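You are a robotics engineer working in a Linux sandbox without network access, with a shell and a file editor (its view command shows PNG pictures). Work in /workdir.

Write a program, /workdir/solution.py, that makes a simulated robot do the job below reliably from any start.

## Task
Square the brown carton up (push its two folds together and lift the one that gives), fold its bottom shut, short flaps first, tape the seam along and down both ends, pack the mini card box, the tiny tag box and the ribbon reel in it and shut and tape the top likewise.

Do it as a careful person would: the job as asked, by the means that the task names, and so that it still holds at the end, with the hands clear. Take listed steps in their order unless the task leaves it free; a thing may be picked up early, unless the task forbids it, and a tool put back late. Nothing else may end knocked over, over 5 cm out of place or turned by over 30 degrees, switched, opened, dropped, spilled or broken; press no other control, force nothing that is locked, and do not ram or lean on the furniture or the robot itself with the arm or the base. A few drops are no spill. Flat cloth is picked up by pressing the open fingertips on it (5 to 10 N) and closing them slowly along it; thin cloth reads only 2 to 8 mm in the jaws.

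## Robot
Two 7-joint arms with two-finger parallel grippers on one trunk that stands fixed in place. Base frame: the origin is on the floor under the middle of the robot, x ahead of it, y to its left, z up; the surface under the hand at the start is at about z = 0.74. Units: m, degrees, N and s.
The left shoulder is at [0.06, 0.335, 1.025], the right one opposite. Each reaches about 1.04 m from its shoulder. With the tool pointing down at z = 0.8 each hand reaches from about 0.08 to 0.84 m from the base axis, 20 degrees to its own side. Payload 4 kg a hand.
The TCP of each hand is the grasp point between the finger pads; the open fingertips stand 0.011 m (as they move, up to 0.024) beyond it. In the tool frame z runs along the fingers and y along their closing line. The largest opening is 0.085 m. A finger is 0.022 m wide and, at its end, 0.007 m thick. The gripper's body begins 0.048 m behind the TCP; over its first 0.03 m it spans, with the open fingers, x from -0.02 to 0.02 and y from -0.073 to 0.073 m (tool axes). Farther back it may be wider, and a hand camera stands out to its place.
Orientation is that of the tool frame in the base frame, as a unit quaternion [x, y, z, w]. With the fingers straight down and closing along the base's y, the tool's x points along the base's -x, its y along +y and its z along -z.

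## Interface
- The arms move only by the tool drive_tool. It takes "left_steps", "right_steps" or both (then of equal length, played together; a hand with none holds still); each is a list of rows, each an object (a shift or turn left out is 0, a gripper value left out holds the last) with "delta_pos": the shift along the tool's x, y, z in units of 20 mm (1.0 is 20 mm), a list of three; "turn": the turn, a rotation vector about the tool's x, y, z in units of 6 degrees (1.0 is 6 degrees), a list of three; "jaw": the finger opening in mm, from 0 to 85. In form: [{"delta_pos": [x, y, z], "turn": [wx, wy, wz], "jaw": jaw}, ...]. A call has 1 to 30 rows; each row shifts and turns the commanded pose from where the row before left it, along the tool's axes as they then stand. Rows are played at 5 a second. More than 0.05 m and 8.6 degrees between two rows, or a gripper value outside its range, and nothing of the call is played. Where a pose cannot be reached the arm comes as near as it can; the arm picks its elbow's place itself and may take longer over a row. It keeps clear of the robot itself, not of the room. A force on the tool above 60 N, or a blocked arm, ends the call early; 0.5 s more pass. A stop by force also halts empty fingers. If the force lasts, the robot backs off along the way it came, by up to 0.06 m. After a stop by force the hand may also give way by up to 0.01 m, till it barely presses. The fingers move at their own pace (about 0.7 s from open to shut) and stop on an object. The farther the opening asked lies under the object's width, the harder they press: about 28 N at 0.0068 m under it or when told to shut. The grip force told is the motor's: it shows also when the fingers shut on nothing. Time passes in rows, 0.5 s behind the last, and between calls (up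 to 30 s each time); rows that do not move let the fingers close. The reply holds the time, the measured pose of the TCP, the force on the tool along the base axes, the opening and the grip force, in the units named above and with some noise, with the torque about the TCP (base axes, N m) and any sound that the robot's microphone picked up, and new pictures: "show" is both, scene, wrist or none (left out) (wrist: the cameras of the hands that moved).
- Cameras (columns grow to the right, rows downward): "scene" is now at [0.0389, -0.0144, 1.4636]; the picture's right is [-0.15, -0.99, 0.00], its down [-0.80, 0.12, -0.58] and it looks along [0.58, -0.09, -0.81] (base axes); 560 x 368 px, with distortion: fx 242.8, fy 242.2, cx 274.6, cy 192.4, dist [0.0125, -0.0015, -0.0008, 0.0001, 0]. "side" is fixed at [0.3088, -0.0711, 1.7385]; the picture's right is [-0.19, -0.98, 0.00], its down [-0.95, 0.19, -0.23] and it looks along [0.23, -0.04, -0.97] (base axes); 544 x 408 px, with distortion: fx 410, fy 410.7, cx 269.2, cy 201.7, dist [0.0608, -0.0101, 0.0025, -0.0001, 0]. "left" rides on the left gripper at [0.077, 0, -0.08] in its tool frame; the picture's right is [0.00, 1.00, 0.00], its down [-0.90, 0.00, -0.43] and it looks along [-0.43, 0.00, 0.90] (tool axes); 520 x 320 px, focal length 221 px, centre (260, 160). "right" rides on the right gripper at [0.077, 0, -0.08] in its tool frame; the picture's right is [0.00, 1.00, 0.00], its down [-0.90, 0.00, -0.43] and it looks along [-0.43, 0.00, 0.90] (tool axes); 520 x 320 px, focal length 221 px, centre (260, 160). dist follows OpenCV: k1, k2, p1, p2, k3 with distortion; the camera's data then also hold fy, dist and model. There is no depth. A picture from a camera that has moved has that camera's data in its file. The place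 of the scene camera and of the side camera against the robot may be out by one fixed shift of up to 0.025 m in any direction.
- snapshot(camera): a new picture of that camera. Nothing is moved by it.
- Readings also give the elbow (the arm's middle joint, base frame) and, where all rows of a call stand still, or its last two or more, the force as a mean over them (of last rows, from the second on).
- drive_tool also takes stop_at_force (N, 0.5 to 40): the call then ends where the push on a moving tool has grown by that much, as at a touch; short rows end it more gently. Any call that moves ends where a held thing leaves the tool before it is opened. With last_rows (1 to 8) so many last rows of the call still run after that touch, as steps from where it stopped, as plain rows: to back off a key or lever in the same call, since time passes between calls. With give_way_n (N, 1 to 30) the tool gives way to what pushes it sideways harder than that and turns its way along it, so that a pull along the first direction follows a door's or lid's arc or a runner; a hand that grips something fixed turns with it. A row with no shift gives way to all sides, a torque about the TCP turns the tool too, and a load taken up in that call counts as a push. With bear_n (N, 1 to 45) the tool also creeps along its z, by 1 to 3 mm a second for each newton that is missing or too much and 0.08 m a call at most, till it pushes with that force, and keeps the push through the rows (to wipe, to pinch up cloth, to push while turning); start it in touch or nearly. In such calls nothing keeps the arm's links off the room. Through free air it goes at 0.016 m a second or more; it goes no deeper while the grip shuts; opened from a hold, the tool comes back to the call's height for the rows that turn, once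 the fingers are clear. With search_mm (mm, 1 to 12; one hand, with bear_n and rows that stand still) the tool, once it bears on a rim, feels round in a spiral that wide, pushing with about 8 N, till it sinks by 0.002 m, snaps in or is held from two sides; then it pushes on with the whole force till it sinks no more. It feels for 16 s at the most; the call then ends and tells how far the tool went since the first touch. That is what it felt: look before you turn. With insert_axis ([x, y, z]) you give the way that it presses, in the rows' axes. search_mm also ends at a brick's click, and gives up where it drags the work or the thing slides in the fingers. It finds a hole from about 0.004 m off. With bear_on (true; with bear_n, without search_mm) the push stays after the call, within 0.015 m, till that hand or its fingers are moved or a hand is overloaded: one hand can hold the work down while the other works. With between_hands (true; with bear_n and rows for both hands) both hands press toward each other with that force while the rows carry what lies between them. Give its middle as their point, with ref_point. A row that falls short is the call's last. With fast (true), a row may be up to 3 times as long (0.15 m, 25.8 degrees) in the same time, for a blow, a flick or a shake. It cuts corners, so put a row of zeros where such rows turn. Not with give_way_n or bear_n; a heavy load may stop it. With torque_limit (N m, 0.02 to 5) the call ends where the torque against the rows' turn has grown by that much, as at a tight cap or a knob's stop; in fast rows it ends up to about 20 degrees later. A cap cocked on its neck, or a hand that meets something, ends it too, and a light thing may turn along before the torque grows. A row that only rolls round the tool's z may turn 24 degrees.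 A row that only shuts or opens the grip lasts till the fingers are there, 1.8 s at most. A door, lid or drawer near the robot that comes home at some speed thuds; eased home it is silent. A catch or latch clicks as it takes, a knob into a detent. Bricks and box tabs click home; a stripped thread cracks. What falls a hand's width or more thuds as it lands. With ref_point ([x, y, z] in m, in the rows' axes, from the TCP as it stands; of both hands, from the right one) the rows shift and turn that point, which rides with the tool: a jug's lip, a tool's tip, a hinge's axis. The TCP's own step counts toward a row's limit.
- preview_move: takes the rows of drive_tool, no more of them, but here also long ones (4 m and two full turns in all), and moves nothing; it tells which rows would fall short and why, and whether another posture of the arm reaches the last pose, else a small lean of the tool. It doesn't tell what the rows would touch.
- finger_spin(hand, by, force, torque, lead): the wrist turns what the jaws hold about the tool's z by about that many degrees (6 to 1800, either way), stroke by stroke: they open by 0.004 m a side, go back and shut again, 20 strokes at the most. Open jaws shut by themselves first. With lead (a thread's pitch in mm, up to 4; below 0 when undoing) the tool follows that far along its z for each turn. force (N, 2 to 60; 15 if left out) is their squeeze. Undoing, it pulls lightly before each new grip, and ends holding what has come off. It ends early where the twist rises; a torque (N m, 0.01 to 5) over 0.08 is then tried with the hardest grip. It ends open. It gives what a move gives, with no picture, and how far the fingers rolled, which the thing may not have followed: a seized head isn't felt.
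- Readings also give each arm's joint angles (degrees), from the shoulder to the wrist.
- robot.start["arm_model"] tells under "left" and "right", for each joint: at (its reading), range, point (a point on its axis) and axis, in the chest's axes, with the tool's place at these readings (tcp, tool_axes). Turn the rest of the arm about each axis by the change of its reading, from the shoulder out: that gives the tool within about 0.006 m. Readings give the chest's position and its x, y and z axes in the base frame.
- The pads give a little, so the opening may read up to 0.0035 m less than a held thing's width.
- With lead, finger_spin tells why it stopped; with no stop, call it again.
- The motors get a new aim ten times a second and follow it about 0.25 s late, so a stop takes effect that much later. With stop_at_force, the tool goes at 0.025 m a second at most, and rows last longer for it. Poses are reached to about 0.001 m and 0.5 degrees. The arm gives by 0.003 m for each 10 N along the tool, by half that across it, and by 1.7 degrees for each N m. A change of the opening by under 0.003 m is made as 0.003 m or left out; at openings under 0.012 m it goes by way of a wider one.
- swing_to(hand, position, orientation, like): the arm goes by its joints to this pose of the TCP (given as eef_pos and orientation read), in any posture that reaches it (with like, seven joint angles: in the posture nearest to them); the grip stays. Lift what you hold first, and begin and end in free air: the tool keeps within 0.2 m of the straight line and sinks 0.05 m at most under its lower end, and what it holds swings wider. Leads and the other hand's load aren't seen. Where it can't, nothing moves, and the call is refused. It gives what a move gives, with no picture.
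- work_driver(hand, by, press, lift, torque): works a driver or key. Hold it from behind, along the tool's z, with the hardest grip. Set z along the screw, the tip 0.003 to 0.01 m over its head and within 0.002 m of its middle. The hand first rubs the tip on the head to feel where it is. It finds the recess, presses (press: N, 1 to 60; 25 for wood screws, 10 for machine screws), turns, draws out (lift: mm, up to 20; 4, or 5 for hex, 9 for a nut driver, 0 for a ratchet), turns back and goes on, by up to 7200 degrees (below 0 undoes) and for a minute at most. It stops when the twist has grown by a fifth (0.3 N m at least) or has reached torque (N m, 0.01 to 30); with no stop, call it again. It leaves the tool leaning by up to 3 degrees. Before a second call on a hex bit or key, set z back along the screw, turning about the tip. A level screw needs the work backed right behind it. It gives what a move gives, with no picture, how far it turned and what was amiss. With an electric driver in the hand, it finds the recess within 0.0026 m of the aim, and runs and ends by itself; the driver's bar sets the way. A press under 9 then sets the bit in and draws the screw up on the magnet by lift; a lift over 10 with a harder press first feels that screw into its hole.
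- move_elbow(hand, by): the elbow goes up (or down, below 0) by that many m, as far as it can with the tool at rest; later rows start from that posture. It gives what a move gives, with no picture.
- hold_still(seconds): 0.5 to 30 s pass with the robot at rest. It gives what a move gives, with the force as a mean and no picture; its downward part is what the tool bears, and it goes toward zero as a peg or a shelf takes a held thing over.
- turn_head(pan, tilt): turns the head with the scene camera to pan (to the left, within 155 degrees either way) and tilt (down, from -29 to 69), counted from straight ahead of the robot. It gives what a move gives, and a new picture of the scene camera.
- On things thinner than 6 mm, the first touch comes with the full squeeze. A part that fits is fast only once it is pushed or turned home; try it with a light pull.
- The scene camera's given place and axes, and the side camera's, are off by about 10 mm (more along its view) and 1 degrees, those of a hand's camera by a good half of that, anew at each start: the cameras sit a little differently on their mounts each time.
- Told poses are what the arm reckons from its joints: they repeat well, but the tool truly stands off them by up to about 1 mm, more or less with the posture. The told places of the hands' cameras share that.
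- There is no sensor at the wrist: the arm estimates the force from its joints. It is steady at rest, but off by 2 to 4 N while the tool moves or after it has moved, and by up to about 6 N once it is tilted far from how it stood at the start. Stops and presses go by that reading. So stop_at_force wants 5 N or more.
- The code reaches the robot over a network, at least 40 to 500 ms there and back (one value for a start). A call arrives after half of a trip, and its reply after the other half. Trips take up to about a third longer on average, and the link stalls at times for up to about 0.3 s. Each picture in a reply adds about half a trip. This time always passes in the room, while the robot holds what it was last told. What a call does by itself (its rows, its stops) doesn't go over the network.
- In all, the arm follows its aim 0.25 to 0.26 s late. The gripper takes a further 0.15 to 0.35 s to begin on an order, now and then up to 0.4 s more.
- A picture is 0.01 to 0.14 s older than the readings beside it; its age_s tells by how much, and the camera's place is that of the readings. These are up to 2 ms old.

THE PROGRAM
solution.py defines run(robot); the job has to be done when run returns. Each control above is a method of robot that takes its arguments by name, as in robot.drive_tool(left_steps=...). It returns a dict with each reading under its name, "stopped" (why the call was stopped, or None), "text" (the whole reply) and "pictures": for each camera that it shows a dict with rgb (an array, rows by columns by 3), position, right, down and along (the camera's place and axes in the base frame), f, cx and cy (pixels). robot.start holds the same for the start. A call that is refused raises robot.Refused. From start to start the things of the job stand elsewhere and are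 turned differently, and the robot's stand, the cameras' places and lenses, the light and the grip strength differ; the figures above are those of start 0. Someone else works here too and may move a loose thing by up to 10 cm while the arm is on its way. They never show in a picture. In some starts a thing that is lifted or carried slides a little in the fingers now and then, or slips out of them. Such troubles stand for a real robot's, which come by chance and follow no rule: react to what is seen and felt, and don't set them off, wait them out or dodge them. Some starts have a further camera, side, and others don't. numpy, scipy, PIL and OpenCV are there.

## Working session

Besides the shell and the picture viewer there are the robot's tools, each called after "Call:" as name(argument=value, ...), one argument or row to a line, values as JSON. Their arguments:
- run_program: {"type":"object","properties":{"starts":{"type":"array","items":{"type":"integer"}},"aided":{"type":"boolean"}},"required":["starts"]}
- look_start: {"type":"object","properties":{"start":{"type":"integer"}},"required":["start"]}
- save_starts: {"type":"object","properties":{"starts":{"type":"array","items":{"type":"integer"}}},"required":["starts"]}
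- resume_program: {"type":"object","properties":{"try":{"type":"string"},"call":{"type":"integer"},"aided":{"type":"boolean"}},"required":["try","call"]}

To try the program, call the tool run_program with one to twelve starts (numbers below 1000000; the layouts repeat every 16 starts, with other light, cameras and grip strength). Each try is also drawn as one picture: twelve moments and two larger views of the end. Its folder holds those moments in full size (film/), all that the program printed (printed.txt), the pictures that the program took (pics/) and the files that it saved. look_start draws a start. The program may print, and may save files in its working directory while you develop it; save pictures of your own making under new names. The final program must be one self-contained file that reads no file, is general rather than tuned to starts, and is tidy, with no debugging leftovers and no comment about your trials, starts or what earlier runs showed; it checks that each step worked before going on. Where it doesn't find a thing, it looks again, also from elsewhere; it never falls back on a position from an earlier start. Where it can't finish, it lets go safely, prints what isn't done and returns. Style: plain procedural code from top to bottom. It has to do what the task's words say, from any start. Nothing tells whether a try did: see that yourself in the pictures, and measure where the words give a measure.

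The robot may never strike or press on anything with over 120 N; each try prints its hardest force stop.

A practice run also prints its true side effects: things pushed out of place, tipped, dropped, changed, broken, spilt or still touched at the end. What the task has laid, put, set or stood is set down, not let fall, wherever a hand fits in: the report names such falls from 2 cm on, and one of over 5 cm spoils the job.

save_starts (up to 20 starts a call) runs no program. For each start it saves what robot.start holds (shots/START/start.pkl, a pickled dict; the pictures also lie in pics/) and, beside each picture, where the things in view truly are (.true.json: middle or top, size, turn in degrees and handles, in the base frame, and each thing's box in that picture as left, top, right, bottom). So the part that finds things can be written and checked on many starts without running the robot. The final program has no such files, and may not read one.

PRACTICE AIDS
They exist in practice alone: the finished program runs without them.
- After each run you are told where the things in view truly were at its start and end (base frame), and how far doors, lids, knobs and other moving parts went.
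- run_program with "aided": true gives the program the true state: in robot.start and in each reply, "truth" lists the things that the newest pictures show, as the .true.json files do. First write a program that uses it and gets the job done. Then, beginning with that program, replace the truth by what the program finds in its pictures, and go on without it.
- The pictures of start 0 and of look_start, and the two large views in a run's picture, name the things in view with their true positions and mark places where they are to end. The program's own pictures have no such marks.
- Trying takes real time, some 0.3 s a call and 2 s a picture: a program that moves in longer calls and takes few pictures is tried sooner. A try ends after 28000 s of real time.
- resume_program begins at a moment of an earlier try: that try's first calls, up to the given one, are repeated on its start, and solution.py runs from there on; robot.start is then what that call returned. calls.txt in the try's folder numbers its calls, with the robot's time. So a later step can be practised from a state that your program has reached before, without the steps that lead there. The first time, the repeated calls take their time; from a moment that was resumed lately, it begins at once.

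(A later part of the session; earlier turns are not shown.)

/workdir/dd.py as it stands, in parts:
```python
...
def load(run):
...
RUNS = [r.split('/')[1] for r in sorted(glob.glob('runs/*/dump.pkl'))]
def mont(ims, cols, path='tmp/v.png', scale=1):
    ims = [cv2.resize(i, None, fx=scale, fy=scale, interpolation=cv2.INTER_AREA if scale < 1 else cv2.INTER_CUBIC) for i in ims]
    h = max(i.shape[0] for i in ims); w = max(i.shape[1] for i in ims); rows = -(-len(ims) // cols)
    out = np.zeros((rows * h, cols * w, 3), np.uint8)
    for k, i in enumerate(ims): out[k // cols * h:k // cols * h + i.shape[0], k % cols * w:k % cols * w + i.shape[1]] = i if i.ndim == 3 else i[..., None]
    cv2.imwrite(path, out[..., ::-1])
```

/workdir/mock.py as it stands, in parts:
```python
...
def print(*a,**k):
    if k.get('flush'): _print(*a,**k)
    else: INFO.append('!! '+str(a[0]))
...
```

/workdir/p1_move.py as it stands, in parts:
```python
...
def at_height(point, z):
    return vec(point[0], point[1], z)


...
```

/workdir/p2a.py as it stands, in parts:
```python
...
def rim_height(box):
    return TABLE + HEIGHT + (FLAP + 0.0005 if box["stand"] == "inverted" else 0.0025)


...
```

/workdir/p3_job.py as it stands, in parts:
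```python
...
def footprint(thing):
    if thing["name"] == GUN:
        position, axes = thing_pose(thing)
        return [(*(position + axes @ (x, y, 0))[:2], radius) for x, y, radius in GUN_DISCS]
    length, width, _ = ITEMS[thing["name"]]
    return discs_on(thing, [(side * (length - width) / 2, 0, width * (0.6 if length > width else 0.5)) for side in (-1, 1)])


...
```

Call:
run_program(
  starts=[320,321,323,324,325,326,327,328,329,330,331,332],
)

```text
start 320: the program ran to its end; ended at 1321 s after 444 calls; force stops 0; side effects: none; picture: runs/054_start320/film.png
truly, at the start (base frame, m): brown carton middle [0.481, -0.077, 0.742], turned -83.0 degrees; mini card box middle [0.633, 0.079, 0.756], turned 9.0 degrees; brown carton inside top [0.442, -0.082, 0.811], turned -83.0 degrees; tiny tag box middle [0.503, 0.1, 0.754], turned 144.0 degrees; ribbon reel middle [0.764, 0.078, 0.753], turned -167.0 degrees; brown carton back wall middle [0.497, -0.211, 0.75], turned to 178.0 degrees (shut 90.0, open 0.0); brown carton back top flap middle [0.576, -0.202, 0.75], turned to 0.0 degrees (shut 90.0, open 0.0); brown carton back bottom flap middle [0.417, -0.221, 0.75], turned to 0.0 degrees (shut 90.0, open 0.0); brown carton left wall middle [0.478, -0.05, 0.748], turned to 2.0 degrees (shut 90.0, open 0.0); brown carton front top flap middle [0.56, -0.068, 0.742], turned to 0.0 degrees (shut 90.0, open 0.0); brown carton left top flap middle [0.553, -0.041, 0.748], turned to 0.0 degrees (shut 90.0, open 0.0); brown carton front bottom flap middle [0.401, -0.087, 0.742], turned to 0.0 degrees (shut 90.0, open 0.0); brown carton left bottom flap middle [0.402, -0.059, 0.748], turned to 0.0 degrees (shut 90.0, open 0.0);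 carton leaflet middle [0.878, -0.221, 0.873], turned -81.0 degrees; red tape gun middle [0.538, -0.52, 0.769], turned 5.0 degrees
truly, at the end (base frame, m): brown carton middle [0.469, -0.144, 0.787], turned 26.0 degrees; mini card box middle [0.564, -0.186, 0.763], turned 117.0 degrees; brown carton inside top [0.499, -0.207, 0.748], turned 26.0 degrees; tiny tag box middle [0.445, -0.242, 0.761], turned 119.0 degrees; ribbon reel middle [0.502, -0.213, 0.756], turned 176.0 degrees; red tape gun middle [0.544, -0.517, 0.769], turned 5.0 degrees
truly, parts that move: brown carton back wall turns from 90 (shut) to 0 (open) degrees: 178 at the start, 45 to 178 on the way, 91.4 at the end; brown carton back top flap turns from 90 (shut) to 0 (open) degrees: 0 at the start, -50.5 to 90.3 on the way, 90.2 at the end; brown carton back bottom flap turns from 90 (shut) to 0 (open) degrees: 0 at the start, -1 to 90.4 on the way, 90 at the end; brown carton left wall turns from 90 (shut) to 0 (open) degrees: 2 at the start, 2 to 135 on the way, 88.6 at the end; brown carton front top flap turns from 90 (shut) to 0 (open) degrees: 0 at the start, -45.1 to 90.4 on the way, 90.4 at the end; brown carton left top flap turns from 90 (shut) to 0 (open) degrees: 0 at the start, 0 to 140.9 on the way, 90 at the end; brown carton front bottom flap turns from 90 (shut) to 0 (open) degrees: 0 at the start, -1.5 to 90.4 on the way, 90 at the end; brown carton left bottom flap turns from 90 (shut) to 0 (open) degrees: 0 at the start, 0 to 141.8 on the way, 89.7 at the end

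start 321: the program ran to its end; ended at 1331 s after 437 calls; force stops 0; side effects: none; picture: runs/054_start321/film.png
truly, at the start (base frame, m): brown carton middle [0.572, -0.017, 0.742], turned -87.0 degrees; mini card box middle [0.491, 0.164, 0.756], turned 138.0 degrees; brown carton inside top [0.532, -0.019, 0.811], turned -87.0 degrees; tiny tag box middle [0.384, 0.0, 0.754], turned 97.0 degrees; ribbon reel middle [0.677, 0.122, 0.753], turned 163.0 degrees; brown carton back bottom flap middle [0.499, -0.156, 0.75], turned to 0.0 degrees (shut 90.0, open 0.0); brown carton back wall middle [0.579, -0.151, 0.75], turned to 178.0 degrees (shut 90.0, open 0.0); brown carton back top flap middle [0.659, -0.147, 0.75], turned to 0.0 degrees (shut 90.0, open 0.0); brown carton front bottom flap middle [0.492, -0.021, 0.742], turned to 0.0 degrees (shut 90.0, open 0.0); brown carton left bottom flap middle [0.494, 0.007, 0.748], turned to 0.0 degrees (shut 90.0, open 0.0); brown carton left wall middle [0.57, 0.011, 0.748], turned to 2.0 degrees (shut 90.0, open 0.0); brown carton front top flap middle [0.652, -0.012, 0.742], turned to 0.0 degrees (shut 90.0, open 0.0); brown carton left top flap middle [0.647, 0.015, 0.748], turned to 0.0 degrees (shut 90.0, open 0.0); red tape gun middle [0.539, -0.456, 0.769], turned -25.0 degrees; carton leaflet middle [0.872, -0.04, 0.873], turned -103.0 degrees
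truly, at the end (base frame, m): brown carton middle [0.472, -0.145, 0.787], turned 24.0 degrees; mini card box middle [0.565, -0.188, 0.763], turned 114.0 degrees; brown carton inside top [0.501, -0.208, 0.748], turned 24.0 degrees; tiny tag box middle [0.444, -0.242, 0.761], turned 118.0 degrees; ribbon reel middle [0.504, -0.216, 0.756], turned 143.0 degrees; red tape gun middle [0.546, -0.46, 0.769], turned -24.0 degrees
truly, parts that move: brown carton back bottom flap turns from 90 (shut) to 0 (open) degrees: 0 at the start, -0.6 to 90.4 on the way, 90 at the end; brown carton back wall turns from 90 (shut) to 0 (open) degrees: 178 at the start, 45 to 178 on the way, 90.6 at the end; brown carton back top flap turns from 90 (shut) to 0 (open) degrees: 0 at the start, -50 to 90.3 on the way, 90.2 at the end; brown carton front bottom flap turns from 90 (shut) to 0 (open) degrees: 0 at the start, -1.5 to 90.4 on the way, 90 at the end; brown carton left bottom flap turns from 90 (shut) to 0 (open) degrees: 0 at the start, 0 to 139.3 on the way, 89.7 at the end; brown carton left wall turns from 90 (shut) to 0 (open) degrees: 2 at the start, 2 to 135 on the way, 89.4 at the end; brown carton front top flap turns from 90 (shut) to 0 (open) degrees: 0 at the start, -45.6 to 90.4 on the way, 90.4 at the end; brown carton left top flap turns from 90 (shut) to 0 (open) degrees: 0 at the start, 0 to 141 on the way, 90 at the end

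start 323: the program ran to its end; ended at 1420 s after 465 calls; force stops 0; side effects: none; picture: runs/054_start323/film.png
truly, at the start (base frame, m): brown carton middle [0.522, -0.14, 0.742], turned -103.0 degrees; mini card box middle [0.583, 0.125, 0.756], turned -124.0 degrees; brown carton inside top [0.483, -0.132, 0.811], turned -103.0 degrees; tiny tag box middle [0.589, 0.014, 0.754], turned 173.0 degrees; ribbon reel middle [0.68, 0.147, 0.753], turned 22.0 degrees; brown carton back top flap middle [0.57, -0.29, 0.75], turned to 0.0 degrees (shut 90.0, open 0.0); red tape gun middle [0.511, -0.479, 0.769], turned 0.0 degrees; brown carton back wall middle [0.492, -0.272, 0.75], turned to 178.0 degrees (shut 90.0, open 0.0); brown carton back bottom flap middle [0.414, -0.254, 0.75], turned to 0.0 degrees (shut 90.0, open 0.0); brown carton front top flap middle [0.6, -0.158, 0.742], turned to 0.0 degrees (shut 90.0, open 0.0); brown carton left top flap middle [0.602, -0.13, 0.748], turned to 0.0 degrees (shut 90.0, open 0.0); brown carton left wall middle [0.528, -0.113, 0.748], turned to 2.0 degrees (shut 90.0, open 0.0); brown carton front bottom flap middle [0.444, -0.122, 0.742], turned to 0.0 degrees (shut 90.0, open 0.0); carton leaflet middle [0.836, -0.19, 0.873], turned -90.0 degrees; brown carton left bottom flap middle [0.454, -0.096, 0.748], turned to 0.0 degrees (shut 90.0, open 0.0)
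truly, at the end (base frame, m): brown carton middle [0.463, -0.143, 0.787], turned 27.0 degrees; mini card box middle [0.558, -0.178, 0.763], turned -61.0 degrees; brown carton inside top [0.494, -0.204, 0.748], turned 27.0 degrees; tiny tag box middle [0.441, -0.241, 0.761], turned -61.0 degrees; ribbon reel middle [0.5, -0.212, 0.756], turned 2.0 degrees; red tape gun middle [0.516, -0.477, 0.769], turned 1.0 degrees
truly, parts that move: brown carton back top flap turns from 90 (shut) to 0 (open) degrees: 0 at the start, -50.6 to 90.3 on the way, 90.2 at the end; brown carton back wall turns from 90 (shut) to 0 (open) degrees: 178 at the start, 45 to 178 on the way, 91.6 at the end; brown carton back bottom flap turns from 90 (shut) to 0 (open) degrees: 0 at the start, -0.9 to 90.4 on the way, 90 at the end; brown carton front top flap turns from 90 (shut) to 0 (open) degrees: 0 at the start, -44.4 to 90.4 on the way, 90.4 at the end; brown carton left top flap turns from 90 (shut) to 0 (open) degrees: 0 at the start, 0 to 140.9 on the way, 90 at the end; brown carton left wall turns from 90 (shut) to 0 (open) degrees: 2 at the start, 2 to 135 on the way, 88.4 at the end; brown carton front bottom flap turns from 90 (shut) to 0 (open) degrees: 0 at the start, -1.5 to 90.4 on the way, 90 at the end; brown carton left bottom flap turns from 90 (shut) to 0 (open) degrees: 0 at the start, 0 to 144.7 on the way, 89.7 at the end

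start 324: the program ran to its end; ended at 1677 s after 570 calls; force stops 0; side effects: none; picture: runs/054_start324/film.png
truly, at the start (base frame, m): brown carton middle [0.496, -0.151, 0.742], turned -90.0 degrees; mini card box middle [0.635, 0.071, 0.756], turned 21.0 degrees; brown carton inside top [0.456, -0.151, 0.811], turned -90.0 degrees; tiny tag box middle [0.327, 0.001, 0.754], turned -179.0 degrees; ribbon reel middle [0.493, 0.04, 0.753], turned -120.0 degrees; brown carton back bottom flap middle [0.416, -0.286, 0.75], turned to 0.0 degrees (shut 90.0, open 0.0); brown carton back wall middle [0.496, -0.286, 0.75], turned to 178.0 degrees (shut 90.0, open 0.0); red tape gun middle [0.448, -0.507, 0.769], turned 23.0 degrees; brown carton back top flap middle [0.576, -0.286, 0.75], turned to 0.0 degrees (shut 90.0, open 0.0); brown carton front bottom flap middle [0.416, -0.151, 0.742], turned to 0.0 degrees (shut 90.0, open 0.0); brown carton left bottom flap middle [0.419, -0.123, 0.748], turned to 0.0 degrees (shut 90.0, open 0.0); brown carton left wall middle [0.496, -0.123, 0.748], turned to 2.0 degrees (shut 90.0, open 0.0); brown carton front top flap middle [0.576, -0.151, 0.742], turned to 0.0 degrees (shut 90.0, open 0.0); brown carton left top flap middle [0.572, -0.123, 0.748], turned to 0.0 degrees (shut 90.0, open 0.0)
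truly, at the end (base frame, m): brown carton middle [0.471, -0.128, 0.787], turned 25.0 degrees; mini card box middle [0.562, -0.173, 0.763], turned 114.0 degrees; brown carton inside top [0.5, -0.191, 0.748], turned 25.0 degrees; tiny tag box middle [0.445, -0.226, 0.761], turned -63.0 degrees; ribbon reel middle [0.504, -0.2, 0.757], turned -145.0 degrees; red tape gun middle [0.455, -0.507, 0.769], turned 23.0 degrees
truly, parts that move: brown carton back bottom flap turns from 90 (shut) to 0 (open) degrees: 0 at the start, -1.5 to 90.4 on the way, 90 at the end; brown carton back wall turns from 90 (shut) to 0 (open) degrees: 178 at the start, 45 to 178 on the way, 91 at the end; brown carton back top flap turns from 90 (shut) to 0 (open) degrees: 0 at the start, -50 to 90.3 on the way, 90.2 at the end; brown carton front bottom flap turns from 90 (shut) to 0 (open) degrees: 0 at the start, -1.5 to 90.4 on the way, 90 at the end; brown carton left bottom flap turns from 90 (shut) to 0 (open) degrees: 0 at the start, 0 to 143.9 on the way, 89.7 at the end; brown carton left wall turns from 90 (shut) to 0 (open) degrees: 2 at the start, 2 to 135 on the way, 89 at the end; brown carton front top flap turns from 90 (shut) to 0 (open) degrees: 0 at the start, -43.6 to 90.4 on the way, 90.4 at the end; brown carton left top flap turns from 90 (shut) to 0 (open) degrees: 0 at the start, 0 to 140.9 on the way, 90 at the end
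tape_seam: the tape gun has slipped out of the fingers
tape_seam: the tape gun has slipped out of the fingers
pack: the tiny tag box has been moved

start 325: the program ran to its end; ended at 1638 s after 517 calls; force stops 0; side effects: none; picture: runs/054_start325/film.png
truly, at the start (base frame, m): brown carton middle [0.559, -0.2, 0.742], turned -96.0 degrees; mini card box middle [0.574, 0.035, 0.756], turned 119.0 degrees; brown carton inside top [0.519, -0.195, 0.811], turned -96.0 degrees; tiny tag box middle [0.694, 0.056, 0.754], turned -52.0 degrees; ribbon reel middle [0.376, -0.049, 0.753], turned -87.0 degrees; brown carton back bottom flap middle [0.465, -0.325, 0.75], turned to 0.0 degrees (shut 90.0, open 0.0); brown carton back wall middle [0.545, -0.334, 0.75], turned to 178.0 degrees (shut 90.0, open 0.0); brown carton front bottom flap middle [0.479, -0.191, 0.742], turned to 0.0 degrees (shut 90.0, open 0.0); brown carton left bottom flap middle [0.486, -0.164, 0.748], turned to 0.0 degrees (shut 90.0, open 0.0); brown carton left wall middle [0.562, -0.172, 0.748], turned to 2.0 degrees (shut 90.0, open 0.0); brown carton back top flap middle [0.624, -0.342, 0.75], turned to 0.0 degrees (shut 90.0, open 0.0); red tape gun middle [0.552, -0.499, 0.769], turned -16.0 degrees; brown carton front top flap middle [0.638, -0.208, 0.742], turned to 0.0 degrees (shut 90.0, open 0.0); brown carton left top flap middle [0.637, -0.18, 0.748], turned to 0.0 degrees (shut 90.0, open 0.0)
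truly, at the end (base frame, m): brown carton middle [0.472, -0.141, 0.787], turned 25.0 degrees; mini card box middle [0.566, -0.183, 0.763], turned 116.0 degrees; brown carton inside top [0.501, -0.204, 0.748], turned 25.0 degrees; tiny tag box middle [0.447, -0.236, 0.761], turned -61.0 degrees; ribbon reel middle [0.505, -0.21, 0.757], turned -17.0 degrees; red tape gun middle [0.558, -0.5, 0.769], turned -16.0 degrees
truly, parts that move: brown carton back bottom flap turns from 90 (shut) to 0 (open) degrees: 0 at the start, -1.4 to 90.4 on the way, 90 at the end; brown carton back wall turns from 90 (shut) to 0 (open) degrees: 178 at the start, 45 to 178 on the way, 91.4 at the end; brown carton front bottom flap turns from 90 (shut) to 0 (open) degrees: 0 at the start, -1.5 to 90.4 on the way, 90 at the end; brown carton left bottom flap turns from 90 (shut) to 0 (open) degrees: 0 at the start, 0 to 142.3 on the way, 89.7 at the end; brown carton left wall turns from 90 (shut) to 0 (open) degrees: 2 at the start, 2 to 135 on the way, 88.6 at the end; brown carton back top flap turns from 90 (shut) to 0 (open) degrees: 0 at the start, -51 to 90.4 on the way, 90.2 at the end; brown carton front top flap turns from 90 (shut) to 0 (open) degrees: 0 at the start, -43.7 to 90.4 on the way, 90.4 at the end; brown carton left top flap turns from 90 (shut) to 0 (open) degrees: 0 at the start, 0 to 140.8 on the way, 90 at the end
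pack: the ribbon reel has been moved

start 326: the program ran to its end; ended at 1428 s after 471 calls; force stops 0; side effects: none; picture: runs/054_start326/film.png
truly, at the start (base frame, m): mini card box middle [0.501, 0.018, 0.756], turned 145.0 degrees; brown carton inside top [0.485, -0.21, 0.811], turned -106.0 degrees; tiny tag box middle [0.38, -0.046, 0.754], turned 50.0 degrees; ribbon reel middle [0.638, -0.084, 0.753], turned 81.0 degrees; red tape gun middle [0.612, -0.534, 0.769], turned -2.0 degrees; brown carton right top flap middle [0.552, -0.398, 0.744], turned to -0.0 degrees (shut 90.0, open 0.0); brown carton back top flap middle [0.563, -0.372, 0.75], turned to 0.0 degrees (shut 90.0, open 0.0); brown carton right wall middle [0.478, -0.377, 0.744], turned to 2.0 degrees (shut 90.0, open 0.0); brown carton back wall middle [0.486, -0.35, 0.75], turned to 178.0 degrees (shut 90.0, open 0.0); brown carton back bottom flap middle [0.409, -0.329, 0.75], turned to 0.0 degrees (shut 90.0, open 0.0); brown carton left bottom flap middle [0.457, -0.173, 0.748], turned to 0.0 degrees (shut 90.0, open 0.0); brown carton front top flap middle [0.6, -0.243, 0.742], turned to 0.0 degrees (shut 90.0, open 0.0); brown carton front bottom flap middle [0.446, -0.199, 0.742], turned to 0.0 degrees (shut 90.0, open 0.0); brown carton left top flap middle [0.604, -0.215, 0.748], turned to 0.0 degrees (shut 90.0, open 0.0); yellow t-shirt middle [0.714, -0.817, 0.777], its own corners (two of the hem, then the upper outer ends) [[0.728, -0.865, 0.745], [0.668, -0.848, 0.746], [0.627, -0.819, 0.745], [0.727, -0.782, 0.746]], the middle of its top edge [0.668, -0.835, 0.791], 18% lying open; brown carton left wall middle [0.531, -0.194, 0.748],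 turned to 2.0 degrees (shut 90.0, open 0.0)
truly, at the end (base frame, m): brown carton middle [0.464, -0.147, 0.787], turned 26.0 degrees; mini card box middle [0.557, -0.186, 0.763], turned 116.0 degrees; brown carton inside top [0.495, -0.209, 0.748], turned 26.0 degrees; tiny tag box middle [0.441, -0.246, 0.761], turned 117.0 degrees; ribbon reel middle [0.5, -0.218, 0.756], turned 61.0 degrees; red tape gun middle [0.619, -0.541, 0.769], turned 0.0 degrees
truly, parts that move: brown carton right top flap turns from 90 (shut) to 0 (open) degrees: -0 at the start, -0 to 136.2 on the way, 90 at the end; brown carton back top flap turns from 90 (shut) to 0 (open) degrees: 0 at the start, -48.7 to 90.4 on the way, 90.2 at the end; brown carton right wall turns from 90 (shut) to 0 (open) degrees: 2 at the start, 2 to 92.3 on the way, 88.3 at the end; brown carton back wall turns from 90 (shut) to 0 (open) degrees: 178 at the start, 45 to 178 on the way, 91.7 at the end; brown carton back bottom flap turns from 90 (shut) to 0 (open) degrees: 0 at the start, -0.3 to 90.4 on the way, 90 at the end; brown carton left bottom flap turns from 90 (shut) to 0 (open) degrees: 0 at the start, 0 to 142.7 on the way, 89.7 at the end; brown carton front top flap turns from 90 (shut) to 0 (open) degrees: 0 at the start, -44.5 to 90.4 on the way, 90.4 at the end; brown carton front bottom flap turns from 90 (shut) to 0 (open) degrees: 0 at the start, -1.5 to 90.4 on the way, 90 at the end

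start 327: the program ran to its end; ended at 1321 s after 445 calls; force stops 0; side effects: none; picture: runs/054_start327/film.png
truly, at the start (base frame, m): brown carton middle [0.41, -0.111, 0.742], turned -85.0 degrees; mini card box middle [0.454, 0.067, 0.756], turned 16.0 degrees; brown carton inside top [0.371, -0.114, 0.811], turned -85.0 degrees; tiny tag box middle [0.328, 0.102, 0.754], turned 166.0 degrees; ribbon reel middle [0.526, 0.162, 0.753], turned -142.0 degrees; brown carton back top flap middle [0.503, -0.237, 0.75], turned to 0.0 degrees (shut 90.0, open 0.0); brown carton back wall middle [0.423, -0.245, 0.75], turned to 178.0 degrees (shut 90.0, open 0.0); brown carton back bottom flap middle [0.344, -0.252, 0.75], turned to 0.0 degrees (shut 90.0, open 0.0); brown carton front top flap middle [0.49, -0.103, 0.742], turned to 0.0 degrees (shut 90.0, open 0.0); red tape gun middle [0.411, -0.478, 0.769], turned -19.0 degrees; brown carton left top flap middle [0.484, -0.076, 0.748], turned to 0.0 degrees (shut 90.0, open 0.0); brown carton left wall middle [0.408, -0.083, 0.748], turned to 2.0 degrees (shut 90.0, open 0.0); brown carton front bottom flap middle [0.331, -0.118, 0.742], turned to 0.0 degrees (shut 90.0, open 0.0); brown carton left bottom flap middle [0.332, -0.09, 0.748], turned to 0.0 degrees (shut 90.0, open 0.0); carton leaflet middle [0.699, -0.041, 0.873], turned -94.0 degrees
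truly, at the end (base frame, m): brown carton middle [0.405, -0.057, 0.787], turned 38.0 degrees; mini card box middle [0.507, -0.077, 0.763], turned 128.0 degrees; brown carton inside top [0.447, -0.112, 0.748], turned 38.0 degrees; tiny tag box middle [0.402, -0.159, 0.761], turned -50.0 degrees; ribbon reel middle [0.455, -0.119, 0.757], turned -150.0 degrees; red tape gun middle [0.421, -0.48, 0.769], turned -17.0 degrees; yellow t-shirt middle [0.614, -0.717, 0.777], its own corners (two of the hem, then the upper outer ends) [[0.628, -0.765, 0.745], [0.568, -0.748, 0.746], [0.527, -0.719, 0.745], [0.627, -0.682, 0.746]], the middle of its top edge [0.568, -0.735, 0.791], 18% lying open; t-shirt basket middle [0.602, -0.72, 0.772], turned 0.0 degrees
truly, parts that move: brown carton back top flap turns from 90 (shut) to 0 (open) degrees: 0 at the start, -50.1 to 90.3 on the way, 90.2 at the end; brown carton back wall turns from 90 (shut) to 0 (open) degrees: 178 at the start, 45 to 178 on the way, 91.6 at the end; brown carton back bottom flap turns from 90 (shut) to 0 (open) degrees: 0 at the start, -1.5 to 90.4 on the way, 90 at the end; brown carton front top flap turns from 90 (shut) to 0 (open) degrees: 0 at the start, -44.5 to 90.4 on the way, 90.4 at the end; brown carton left top flap turns from 90 (shut) to 0 (open) degrees: 0 at the start, 0 to 140.8 on the way, 90 at the end; brown carton left wall turns from 90 (shut) to 0 (open) degrees: 2 at the start, 2 to 135 on the way, 88.4 at the end; brown carton front bottom flap turns from 90 (shut) to 0 (open) degrees: 0 at the start, -1.5 to 90.4 on the way, 90 at the end; brown carton left bottom flap turns from 90 (shut) to 0 (open) degrees: 0 at the start, 0 to 149.5 on the way, 89.7 at the end

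start 328: the program ran to its end; ended at 1387 s after 456 calls; force stops 0; side effects: none; picture: runs/054_start328/film.png
truly, at the start (base frame, m): brown carton middle [0.427, 0.005, 0.742], turned -97.0 degrees; mini card box middle [0.566, 0.17, 0.756], turned -73.0 degrees; brown carton inside top [0.388, 0.01, 0.811], turned -97.0 degrees; tiny tag box middle [0.295, 0.215, 0.754], turned 57.0 degrees; ribbon reel middle [0.29, 0.118, 0.753], turned -162.0 degrees; brown carton back wall middle [0.411, -0.129, 0.75], turned to 178.0 degrees (shut 90.0, open 0.0); brown carton back top flap middle [0.49, -0.138, 0.75], turned to 0.0 degrees (shut 90.0, open 0.0); brown carton front top flap middle [0.506, -0.005, 0.742], turned to 0.0 degrees (shut 90.0, open 0.0); brown carton left wall middle [0.43, 0.032, 0.748], turned to 2.0 degrees (shut 90.0, open 0.0); brown carton left top flap middle [0.506, 0.023, 0.748], turned to 0.0 degrees (shut 90.0, open 0.0); brown carton back bottom flap middle [0.331, -0.119, 0.75], turned to 0.0 degrees (shut 90.0, open 0.0); brown carton left bottom flap middle [0.355, 0.042, 0.748], turned to 0.0 degrees (shut 90.0, open 0.0); brown carton front bottom flap middle [0.347, 0.015, 0.742], turned to 0.0 degrees (shut 90.0, open 0.0); red tape gun middle [0.497, -0.329, 0.769], turned 17.0 degrees; carton leaflet middle [0.82, -0.035, 0.873], turned -78.0 degrees
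truly, at the end (base frame, m): brown carton middle [0.427, -0.075, 0.787], turned 37.0 degrees; mini card box middle [0.526, -0.098, 0.763], turned -53.0 degrees; brown carton inside top [0.468, -0.131, 0.748], turned 37.0 degrees; tiny tag box middle [0.421, -0.178, 0.761], turned 127.0 degrees; ribbon reel middle [0.475, -0.139, 0.757], turned -81.0 degrees; yellow t-shirt middle [0.664, -0.667, 0.777], its own corners (two of the hem, then the upper outer ends) [[0.678, -0.715, 0.745], [0.618, -0.698, 0.746], [0.577, -0.669, 0.745], [0.677, -0.632, 0.746]], the middle of its top edge [0.618, -0.685, 0.791], 18% lying open; t-shirt basket middle [0.652, -0.67, 0.772], turned 0.0 degrees
truly, parts that move: brown carton back wall turns from 90 (shut) to 0 (open) degrees: 178 at the start, 45 to 178 on the way, 91.6 at the end; brown carton back top flap turns from 90 (shut) to 0 (open) degrees: 0 at the start, -50.2 to 90.4 on the way, 90.2 at the end; brown carton front top flap turns from 90 (shut) to 0 (open) degrees: 0 at the start, -44.9 to 90.4 on the way, 90.4 at the end; brown carton left wall turns from 90 (shut) to 0 (open) degrees: 2 at the start, 2 to 135 on the way, 88.4 at the end; brown carton left top flap turns from 90 (shut) to 0 (open) degrees: 0 at the start, 0 to 140.9 on the way, 90 at the end; brown carton back bottom flap turns from 90 (shut) to 0 (open) degrees: 0 at the start, -0.2 to 90.4 on the way, 90 at the end; brown carton left bottom flap turns from 90 (shut) to 0 (open) degrees: 0 at the start, 0 to 139.9 on the way, 89.7 at the end; brown carton front bottom flap turns from 90 (shut) to 0 (open) degrees: 0 at the start, -1.5 to 90.4 on the way, 90 at the end

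start 329: the program ran to its end; ended at 1387 s after 461 calls; force stops 0; side effects: none; picture: runs/054_start329/film.png
truly, at the start (base frame, m): brown carton middle [0.585, -0.118, 0.742], turned -74.0 degrees; mini card box middle [0.732, 0.092, 0.756], turned 111.0 degrees; brown carton inside top [0.547, -0.129, 0.811], turned -74.0 degrees; tiny tag box middle [0.433, 0.109, 0.754], turned 42.0 degrees; ribbon reel middle [0.613, 0.058, 0.753], turned 65.0 degrees; brown carton back bottom flap middle [0.545, -0.27, 0.75], turned to 0.0 degrees (shut 90.0, open 0.0); brown carton back wall middle [0.622, -0.248, 0.75], turned to 178.0 degrees (shut 90.0, open 0.0); red tape gun middle [0.559, -0.508, 0.769], turned 15.0 degrees; brown carton back top flap middle [0.699, -0.226, 0.75], turned to 0.0 degrees (shut 90.0, open 0.0); brown carton front bottom flap middle [0.508, -0.141, 0.742], turned to 0.0 degrees (shut 90.0, open 0.0); brown carton left bottom flap middle [0.504, -0.113, 0.748], turned to 0.0 degrees (shut 90.0, open 0.0); brown carton left wall middle [0.577, -0.092, 0.748], turned to 2.0 degrees (shut 90.0, open 0.0); brown carton front top flap middle [0.662, -0.096, 0.742], turned to 0.0 degrees (shut 90.0, open 0.0); brown carton left top flap middle [0.65, -0.071, 0.748], turned to 0.0 degrees (shut 90.0, open 0.0); carton leaflet middle [0.88, -0.256, 0.873], turned -92.0 degrees
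truly, at the end (base frame, m): brown carton middle [0.461, -0.141, 0.787], turned 26.0 degrees; mini card box middle [0.553, -0.181, 0.763], turned 117.0 degrees; brown carton inside top [0.49, -0.203, 0.748], turned 26.0 degrees; tiny tag box middle [0.437, -0.239, 0.761], turned 116.0 degrees; ribbon reel middle [0.495, -0.211, 0.756], turned 48.0 degrees; red tape gun middle [0.57, -0.505, 0.769], turned 15.0 degrees
truly, parts that move: brown carton back bottom flap turns from 90 (shut) to 0 (open) degrees: 0 at the start, -1 to 90.4 on the way, 90 at the end; brown carton back wall turns from 90 (shut) to 0 (open) degrees: 178 at the start, 45 to 178 on the way, 91.5 at the end; brown carton back top flap turns from 90 (shut) to 0 (open) degrees: 0 at the start, -50.5 to 90.3 on the way, 90.2 at the end; brown carton front bottom flap turns from 90 (shut) to 0 (open) degrees: 0 at the start, -1.5 to 90.4 on the way, 90 at the end; brown carton left bottom flap turns from 90 (shut) to 0 (open) degrees: 0 at the start, 0 to 143.2 on the way, 89.7 at the end; brown carton left wall turns from 90 (shut) to 0 (open) degrees: 2 at the start, 2 to 135 on the way, 88.5 at the end; brown carton front top flap turns from 90 (shut) to 0 (open) degrees: 0 at the start, -44.4 to 90.4 on the way, 90.4 at the end; brown carton left top flap turns from 90 (shut) to 0 (open) degrees: 0 at the start, 0 to 140.9 on the way, 90 at the end

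start 330: the program ran to its end; ended at 1467 s after 509 calls; force stops 0; side effects: none; picture: runs/054_start330/film.png
truly, at the start (base frame, m): brown carton middle [0.35, -0.141, 0.742], turned -105.0 degrees; mini card box middle [0.457, 0.054, 0.756], turned 99.0 degrees; brown carton inside top [0.311, -0.131, 0.811], turned -105.0 degrees; tiny tag box middle [0.327, 0.035, 0.754], turned 113.0 degrees; ribbon reel middle [0.627, 0.103, 0.753], turned 5.0 degrees; carton leaflet middle [0.702, -0.2, 0.873], turned -85.0 degrees; brown carton back top flap middle [0.393, -0.291, 0.75], turned to 0.0 degrees (shut 90.0, open 0.0); brown carton front top flap middle [0.427, -0.161, 0.742], turned to 0.0 degrees (shut 90.0, open 0.0); brown carton left top flap middle [0.43, -0.133, 0.748], turned to 0.0 degrees (shut 90.0, open 0.0); red tape gun middle [0.402, -0.506, 0.769], turned 13.0 degrees; brown carton back wall middle [0.316, -0.271, 0.75], turned to 178.0 degrees (shut 90.0, open 0.0); brown carton left wall middle [0.357, -0.114, 0.748], turned to 2.0 degrees (shut 90.0, open 0.0); brown carton back bottom flap middle [0.238, -0.251, 0.75], turned to 0.0 degrees (shut 90.0, open 0.0); brown carton left bottom flap middle [0.283, -0.095, 0.748], turned to 0.0 degrees (shut 90.0, open 0.0); brown carton front bottom flap middle [0.272, -0.121, 0.742], turned to 0.0 degrees (shut 90.0, open 0.0)
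truly, at the end (base frame, m): brown carton middle [0.392, -0.076, 0.787], turned 34.0 degrees; mini card box middle [0.489, -0.102, 0.763], turned 124.0 degrees; brown carton inside top [0.43, -0.134, 0.748], turned 34.0 degrees; tiny tag box middle [0.381, -0.176, 0.761], turned 126.0 degrees; ribbon reel middle [0.436, -0.141, 0.757], turned -5.0 degrees; red tape gun middle [0.416, -0.499, 0.769], turned 14.0 degrees; yellow t-shirt middle [0.614, -0.767, 0.777], its own corners (two of the hem, then the upper outer ends) [[0.628, -0.816, 0.745], [0.568, -0.798, 0.746], [0.527, -0.769, 0.745], [0.627, -0.732, 0.746]], the middle of its top edge [0.568, -0.785, 0.791], 18% lying open; t-shirt basket middle [0.602, -0.77, 0.772], turned 0.0 degrees
truly, parts that move: brown carton back top flap turns from 90 (shut) to 0 (open) degrees: 0 at the start, -50.6 to 90.4 on the way, 90.2 at the end; brown carton front top flap turns from 90 (shut) to 0 (open) degrees: 0 at the start, -45.4 to 90.4 on the way, 90.4 at the end; brown carton left top flap turns from 90 (shut) to 0 (open) degrees: 0 at the start, 0 to 140.9 on the way, 90 at the end; brown carton back wall turns from 90 (shut) to 0 (open) degrees: 178 at the start, 45 to 178 on the way, 91.6 at the end; brown carton left wall turns from 90 (shut) to 0 (open) degrees: 2 at the start, 2 to 135 on the way, 88.4 at the end; brown carton back bottom flap turns from 90 (shut) to 0 (open) degrees: 0 at the start, -1.3 to 90.5 on the way, 90 at the end; brown carton left bottom flap turns from 90 (shut) to 0 (open) degrees: 0 at the start, 0 to 146.5 on the way, 89.7 at the end; brown carton front bottom flap turns from 90 (shut) to 0 (open) degrees: 0 at the start, -1.5 to 90.4 on the way, 90 at the end
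tape_seam: the gun has shifted in the fingers
pack: the ribbon reel has been moved

start 331: the program ran to its end; ended at 1542 s after 517 calls; force stops 0; side effects: none; picture: runs/054_start331/film.png
truly, at the start (base frame, m): brown carton middle [0.502, -0.164, 0.742], turned -100.0 degrees; mini card box middle [0.521, 0.003, 0.756], turned -85.0 degrees; brown carton inside top [0.463, -0.157, 0.811], turned -100.0 degrees; tiny tag box middle [0.622, 0.082, 0.754], turned -178.0 degrees; ribbon reel middle [0.635, -0.028, 0.753], turned 131.0 degrees; brown carton back wall middle [0.478, -0.297, 0.75], turned to 178.0 degrees (shut 90.0, open 0.0); brown carton back top flap middle [0.557, -0.311, 0.75], turned to 0.0 degrees (shut 90.0, open 0.0); red tape gun middle [0.57, -0.515, 0.769], turned -5.0 degrees; brown carton back bottom flap middle [0.399, -0.282, 0.75], turned to 0.0 degrees (shut 90.0, open 0.0); brown carton left wall middle [0.507, -0.137, 0.748], turned to 2.0 degrees (shut 90.0, open 0.0); brown carton left bottom flap middle [0.432, -0.123, 0.748], turned to 0.0 degrees (shut 90.0, open 0.0); brown carton left top flap middle [0.582, -0.15, 0.748], turned to 0.0 degrees (shut 90.0, open 0.0); brown carton front top flap middle [0.581, -0.178, 0.742], turned to 0.0 degrees (shut 90.0, open 0.0); brown carton front bottom flap middle [0.424, -0.149, 0.742], turned to 0.0 degrees (shut 90.0, open 0.0); carton leaflet middle [0.83, -0.191, 0.873], turned -83.0 degrees
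truly, at the end (base frame, m): brown carton middle [0.47, -0.149, 0.787], turned 23.0 degrees; mini card box middle [0.561, -0.194, 0.763], turned -65.0 degrees; brown carton inside top [0.497, -0.213, 0.748], turned 23.0 degrees; tiny tag box middle [0.443, -0.247, 0.761], turned -64.0 degrees; ribbon reel middle [0.502, -0.221, 0.757], turned 107.0 degrees; red tape gun middle [0.577, -0.519, 0.769], turned -5.0 degrees
truly, parts that move: brown carton back wall turns from 90 (shut) to 0 (open) degrees: 178 at the start, 45 to 178 on the way, 91.6 at the end; brown carton back top flap turns from 90 (shut) to 0 (open) degrees: 0 at the start, -51 to 90.4 on the way, 90.1 at the end; brown carton back bottom flap turns from 90 (shut) to 0 (open) degrees: 0 at the start, -2.3 to 90.5 on the way, 90 at the end; brown carton left wall turns from 90 (shut) to 0 (open) degrees: 2 at the start, 2 to 135 on the way, 88.4 at the end; brown carton left bottom flap turns from 90 (shut) to 0 (open) degrees: 0 at the start, 0 to 151.2 on the way, 89.7 at the end; brown carton left top flap turns from 90 (shut) to 0 (open) degrees: 0 at the start, 0 to 140.9 on the way, 90 at the end; brown carton front top flap turns from 90 (shut) to 0 (open) degrees: 0 at the start, -44.4 to 90.4 on the way, 90.4 at the end; brown carton front bottom flap turns from 90 (shut) to 0 (open) degrees: 0 at the start, -1.5 to 90.4 on the way, 90 at the end

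start 332: the program ran to its end; ended at 1641 s after 512 calls; force stops 0; side effects: none; picture: runs/054_start332/film.png
truly, at the start (base frame, m): brown carton middle [0.467, -0.086, 0.742], turned -20.0 degrees; mini card box middle [0.54, 0.098, 0.756], turned 113.0 degrees; brown carton inside top [0.453, -0.123, 0.811], turned -20.0 degrees; tiny tag box middle [0.347, 0.106, 0.754], turned 89.0 degrees; ribbon reel middle [0.652, 0.126, 0.753], turned 51.0 degrees; brown carton left top flap middle [0.467, -0.005, 0.748], turned to 0.0 degrees (shut 90.0, open 0.0); brown carton front top flap middle [0.494, -0.011, 0.742], turned to 0.0 degrees (shut 90.0, open 0.0); brown carton back bottom flap middle [0.565, -0.208, 0.75], turned to 0.0 degrees (shut 90.0, open 0.0); brown carton front bottom flap middle [0.439, -0.161, 0.742], turned to 0.0 degrees (shut 90.0, open 0.0); brown carton left bottom flap middle [0.414, -0.148, 0.748], turned to 0.0 degrees (shut 90.0, open 0.0); brown carton back top flap middle [0.621, -0.058, 0.75], turned to 0.0 degrees (shut 90.0, open 0.0); brown carton back wall middle [0.593, -0.133, 0.75], turned to 178.0 degrees (shut 90.0, open 0.0); brown carton left wall middle [0.441, -0.077, 0.748], turned to 2.0 degrees (shut 90.0, open 0.0); red tape gun middle [0.557, -0.462, 0.769], turned -17.0 degrees
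truly, at the end (base frame, m): brown carton middle [0.463, -0.137, 0.787], turned 23.0 degrees; mini card box middle [0.553, -0.183, 0.763], turned 114.0 degrees; brown carton inside top [0.49, -0.201, 0.748], turned 23.0 degrees; tiny tag box middle [0.433, -0.235, 0.761], turned 114.0 degrees; ribbon reel middle [0.493, -0.21, 0.757], turned 28.0 degrees; red tape gun middle [0.565, -0.46, 0.769], turned -17.0 degrees
truly, parts that move: brown carton left top flap turns from 90 (shut) to 0 (open) degrees: 0 at the start, 0 to 140.9 on the way, 90 at the end; brown carton front top flap turns from 90 (shut) to 0 (open) degrees: 0 at the start, -45 to 90.4 on the way, 90.4 at the end; brown carton back bottom flap turns from 90 (shut) to 0 (open) degrees: 0 at the start, -0.3 to 90.4 on the way, 90 at the end; brown carton front bottom flap turns from 90 (shut) to 0 (open) degrees: 0 at the start, -1.5 to 90.4 on the way, 90 at the end; brown carton left bottom flap turns from 90 (shut) to 0 (open) degrees: 0 at the start, 0 to 138.6 on the way, 89.7 at the end; brown carton back top flap turns from 90 (shut) to 0 (open) degrees: 0 at the start, -51.5 to 90.4 on the way, 90.1 at the end; brown carton back wall turns from 90 (shut) to 0 (open) degrees: 178 at the start, 45 to 178 on the way, 90.9 at the end; brown carton left wall turns from 90 (shut) to 0 (open) degrees: 2 at the start, 2 to 135 on the way, 89.1 at the end
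tape_seam: the tape gun has slipped out of the fingers
```

```bash
cd /workdir && ls runs/054_start320/film | head -20 && python3 -c "
from PIL import Image
print(Image.open('runs/054_start320/film.png').size)
import glob
for f in sorted(glob.glob('runs/054_start320/film/*'))[-4:]: print(f, Image.open(f).size if f.endswith('png') else '')"
```

```text
00_0s.png
01_56s.png
02_112s.png
03_258s.png
04_349s.png
05_518s.png
06_728s.png
07_848s.png
08_941s.png
09_1038s.png
10_1206s.png
11_1321s.png
(1280, 1000)
runs/054_start320/film/08_941s.png (640, 400)
runs/054_start320/film/09_1038s.png (640, 400)
runs/054_start320/film/10_1206s.png (640, 400)
runs/054_start320/film/11_1321s.png (640, 400)
```

View /workdir/runs/054_start324/film.png

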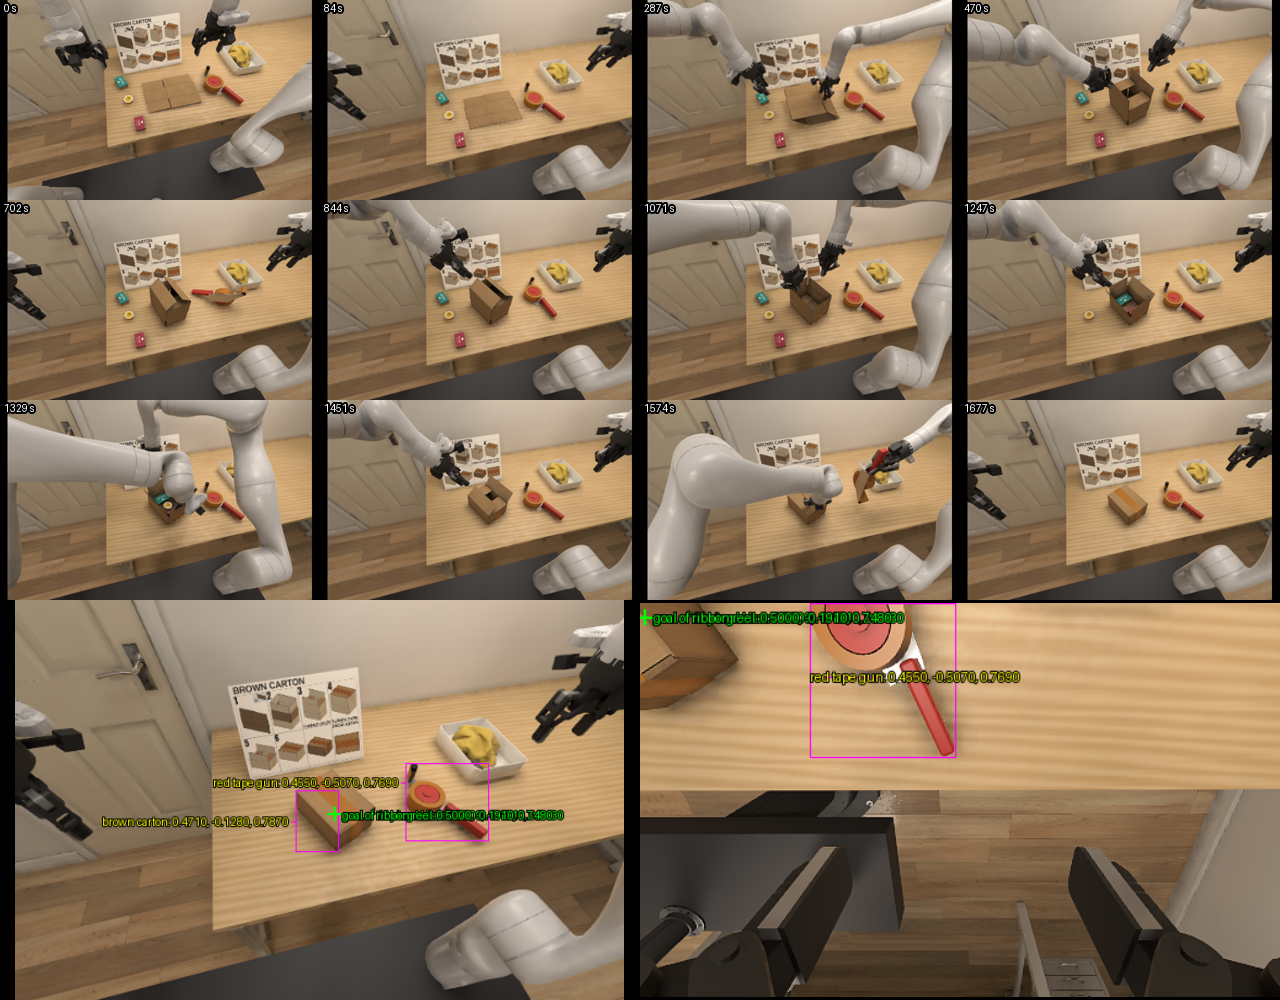

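```bash
cd /workdir && cat dd.py && for d in runs/054_start*; do echo "$d: $(grep -c TAPED $d/log.txt) taped; rips $(grep -c 'heard.*rip' $d/log.txt); snaps $(grep -c 'heard.*snap' $d/log.txt); thuds $(grep -c 'thud' $d/log.txt); $(grep 'END' $d/log.txt)"; done
```

```text
import pickle, glob, numpy as np, cv2
def load(run):
    f = open(f'runs/{run}/dump.pkl', 'rb'); D = pickle.load(f)
    if isinstance(D, dict):
        D = [D]
        try:
            while True: D.append(pickle.load(f))
        except EOFError: pass
    for d in D:
        for p in d['pics'].values():
            p['rgb'] = cv2.imdecode(np.frombuffer(p['png'], np.uint8), 1)
    return D
RUNS = [r.split('/')[1] for r in sorted(glob.glob('runs/*/dump.pkl'))]
def mont(ims, cols, path='tmp/v.png', scale=1):
    ims = [cv2.resize(i, None, fx=scale, fy=scale, interpolation=cv2.INTER_AREA if scale < 1 else cv2.INTER_CUBIC) for i in ims]
    h = max(i.shape[0] for i in ims); w = max(i.shape[1] for i in ims); rows = -(-len(ims) // cols)
    out = np.zeros((rows * h, cols * w, 3), np.uint8)
    for k, i in enumerate(ims): out[k // cols * h:k // cols * h + i.shape[0], k % cols * w:k % cols * w + i.shape[1]] = i if i.ndim == 3 else i[..., None]
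    cv2.imwrite(path, out[..., ::-1])
runs/054_start320: 2 taped; rips 13; snaps 4; thuds 0; >> END real 2538 s  
runs/054_start321: 2 taped; rips 13; snaps 4; thuds 0; >> END real 2675 s  
runs/054_start323: 2 taped; rips 13; snaps 4; thuds 0; >> END real 2650 s  
runs/054_start324: 2 taped; rips 13; snaps 4; thuds 1; >> END real 3146 s  
runs/054_start325: 2 taped; rips 13; snaps 4; thuds 0; >> END real 2950 s  
runs/054_start326: 2 taped; rips 13; snaps 4; thuds 0; >> END real 2689 s  
runs/054_start327: 2 taped; rips 13; snaps 4; thuds 0; >> END real 2541 s  
runs/054_start328: 2 taped; rips 13; snaps 4; thuds 0; >> END real 2643 s  
runs/054_start329: 2 taped; rips 13; snaps 4; thuds 0; >> END real 2853 s  
runs/054_start330: 2 taped; rips 13; snaps 4; thuds 0; >> END real 2931 s  
runs/054_start331: 2 taped; rips 13; snaps 4; thuds 0; >> END real 2950 s  
runs/054_start332: 2 taped; rips 13; snaps 4; thuds 0; >> END real 2974 s  
```

```bash
cd /workdir && cat > tp.py <<'EOF'
import sys
from dd import *
exec(open('vdev.py').read())
runs=[r for r in RUNS if r.startswith(sys.argv[1])]
ims=[]
def crop(p,c,size):
    R=np.array([p['right'],p['down'],p['along']]); l=R@(c-np.array(p['position'])); u,v=l[0]/l[2]*p['f']+p['cx'],l[1]/l[2]*p['f']+p['cy']
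    s=size*p['f']/l[2]; M=np.array([[160/s,0,80-u*160/s],[0,160/s,80-v*160/s]])
    return cv2.warpAffine(p['rgb'],M,(160,160),flags=cv2.INTER_CUBIC)
for r in runs:
    D=[d for d in load(r) if d['tag']=='box' and d.get('found') and d['found']['taped']]
    for d in (D[0],D[-1]):
        b=d['found']; c=at_height(b['centre'],rim_height(b)-.02)
        ims+= [crop(d['pics']['scene'],c,.26), crop(d['pics'].get('left') or d['pics']['right'],c,.28)]
    cv2.putText(ims[-4],r[9:],(2,12),0,.45,(255,255,255),1)
mont(ims,8)
EOF
python3 tp.py 054
```

```text
(no output)
```

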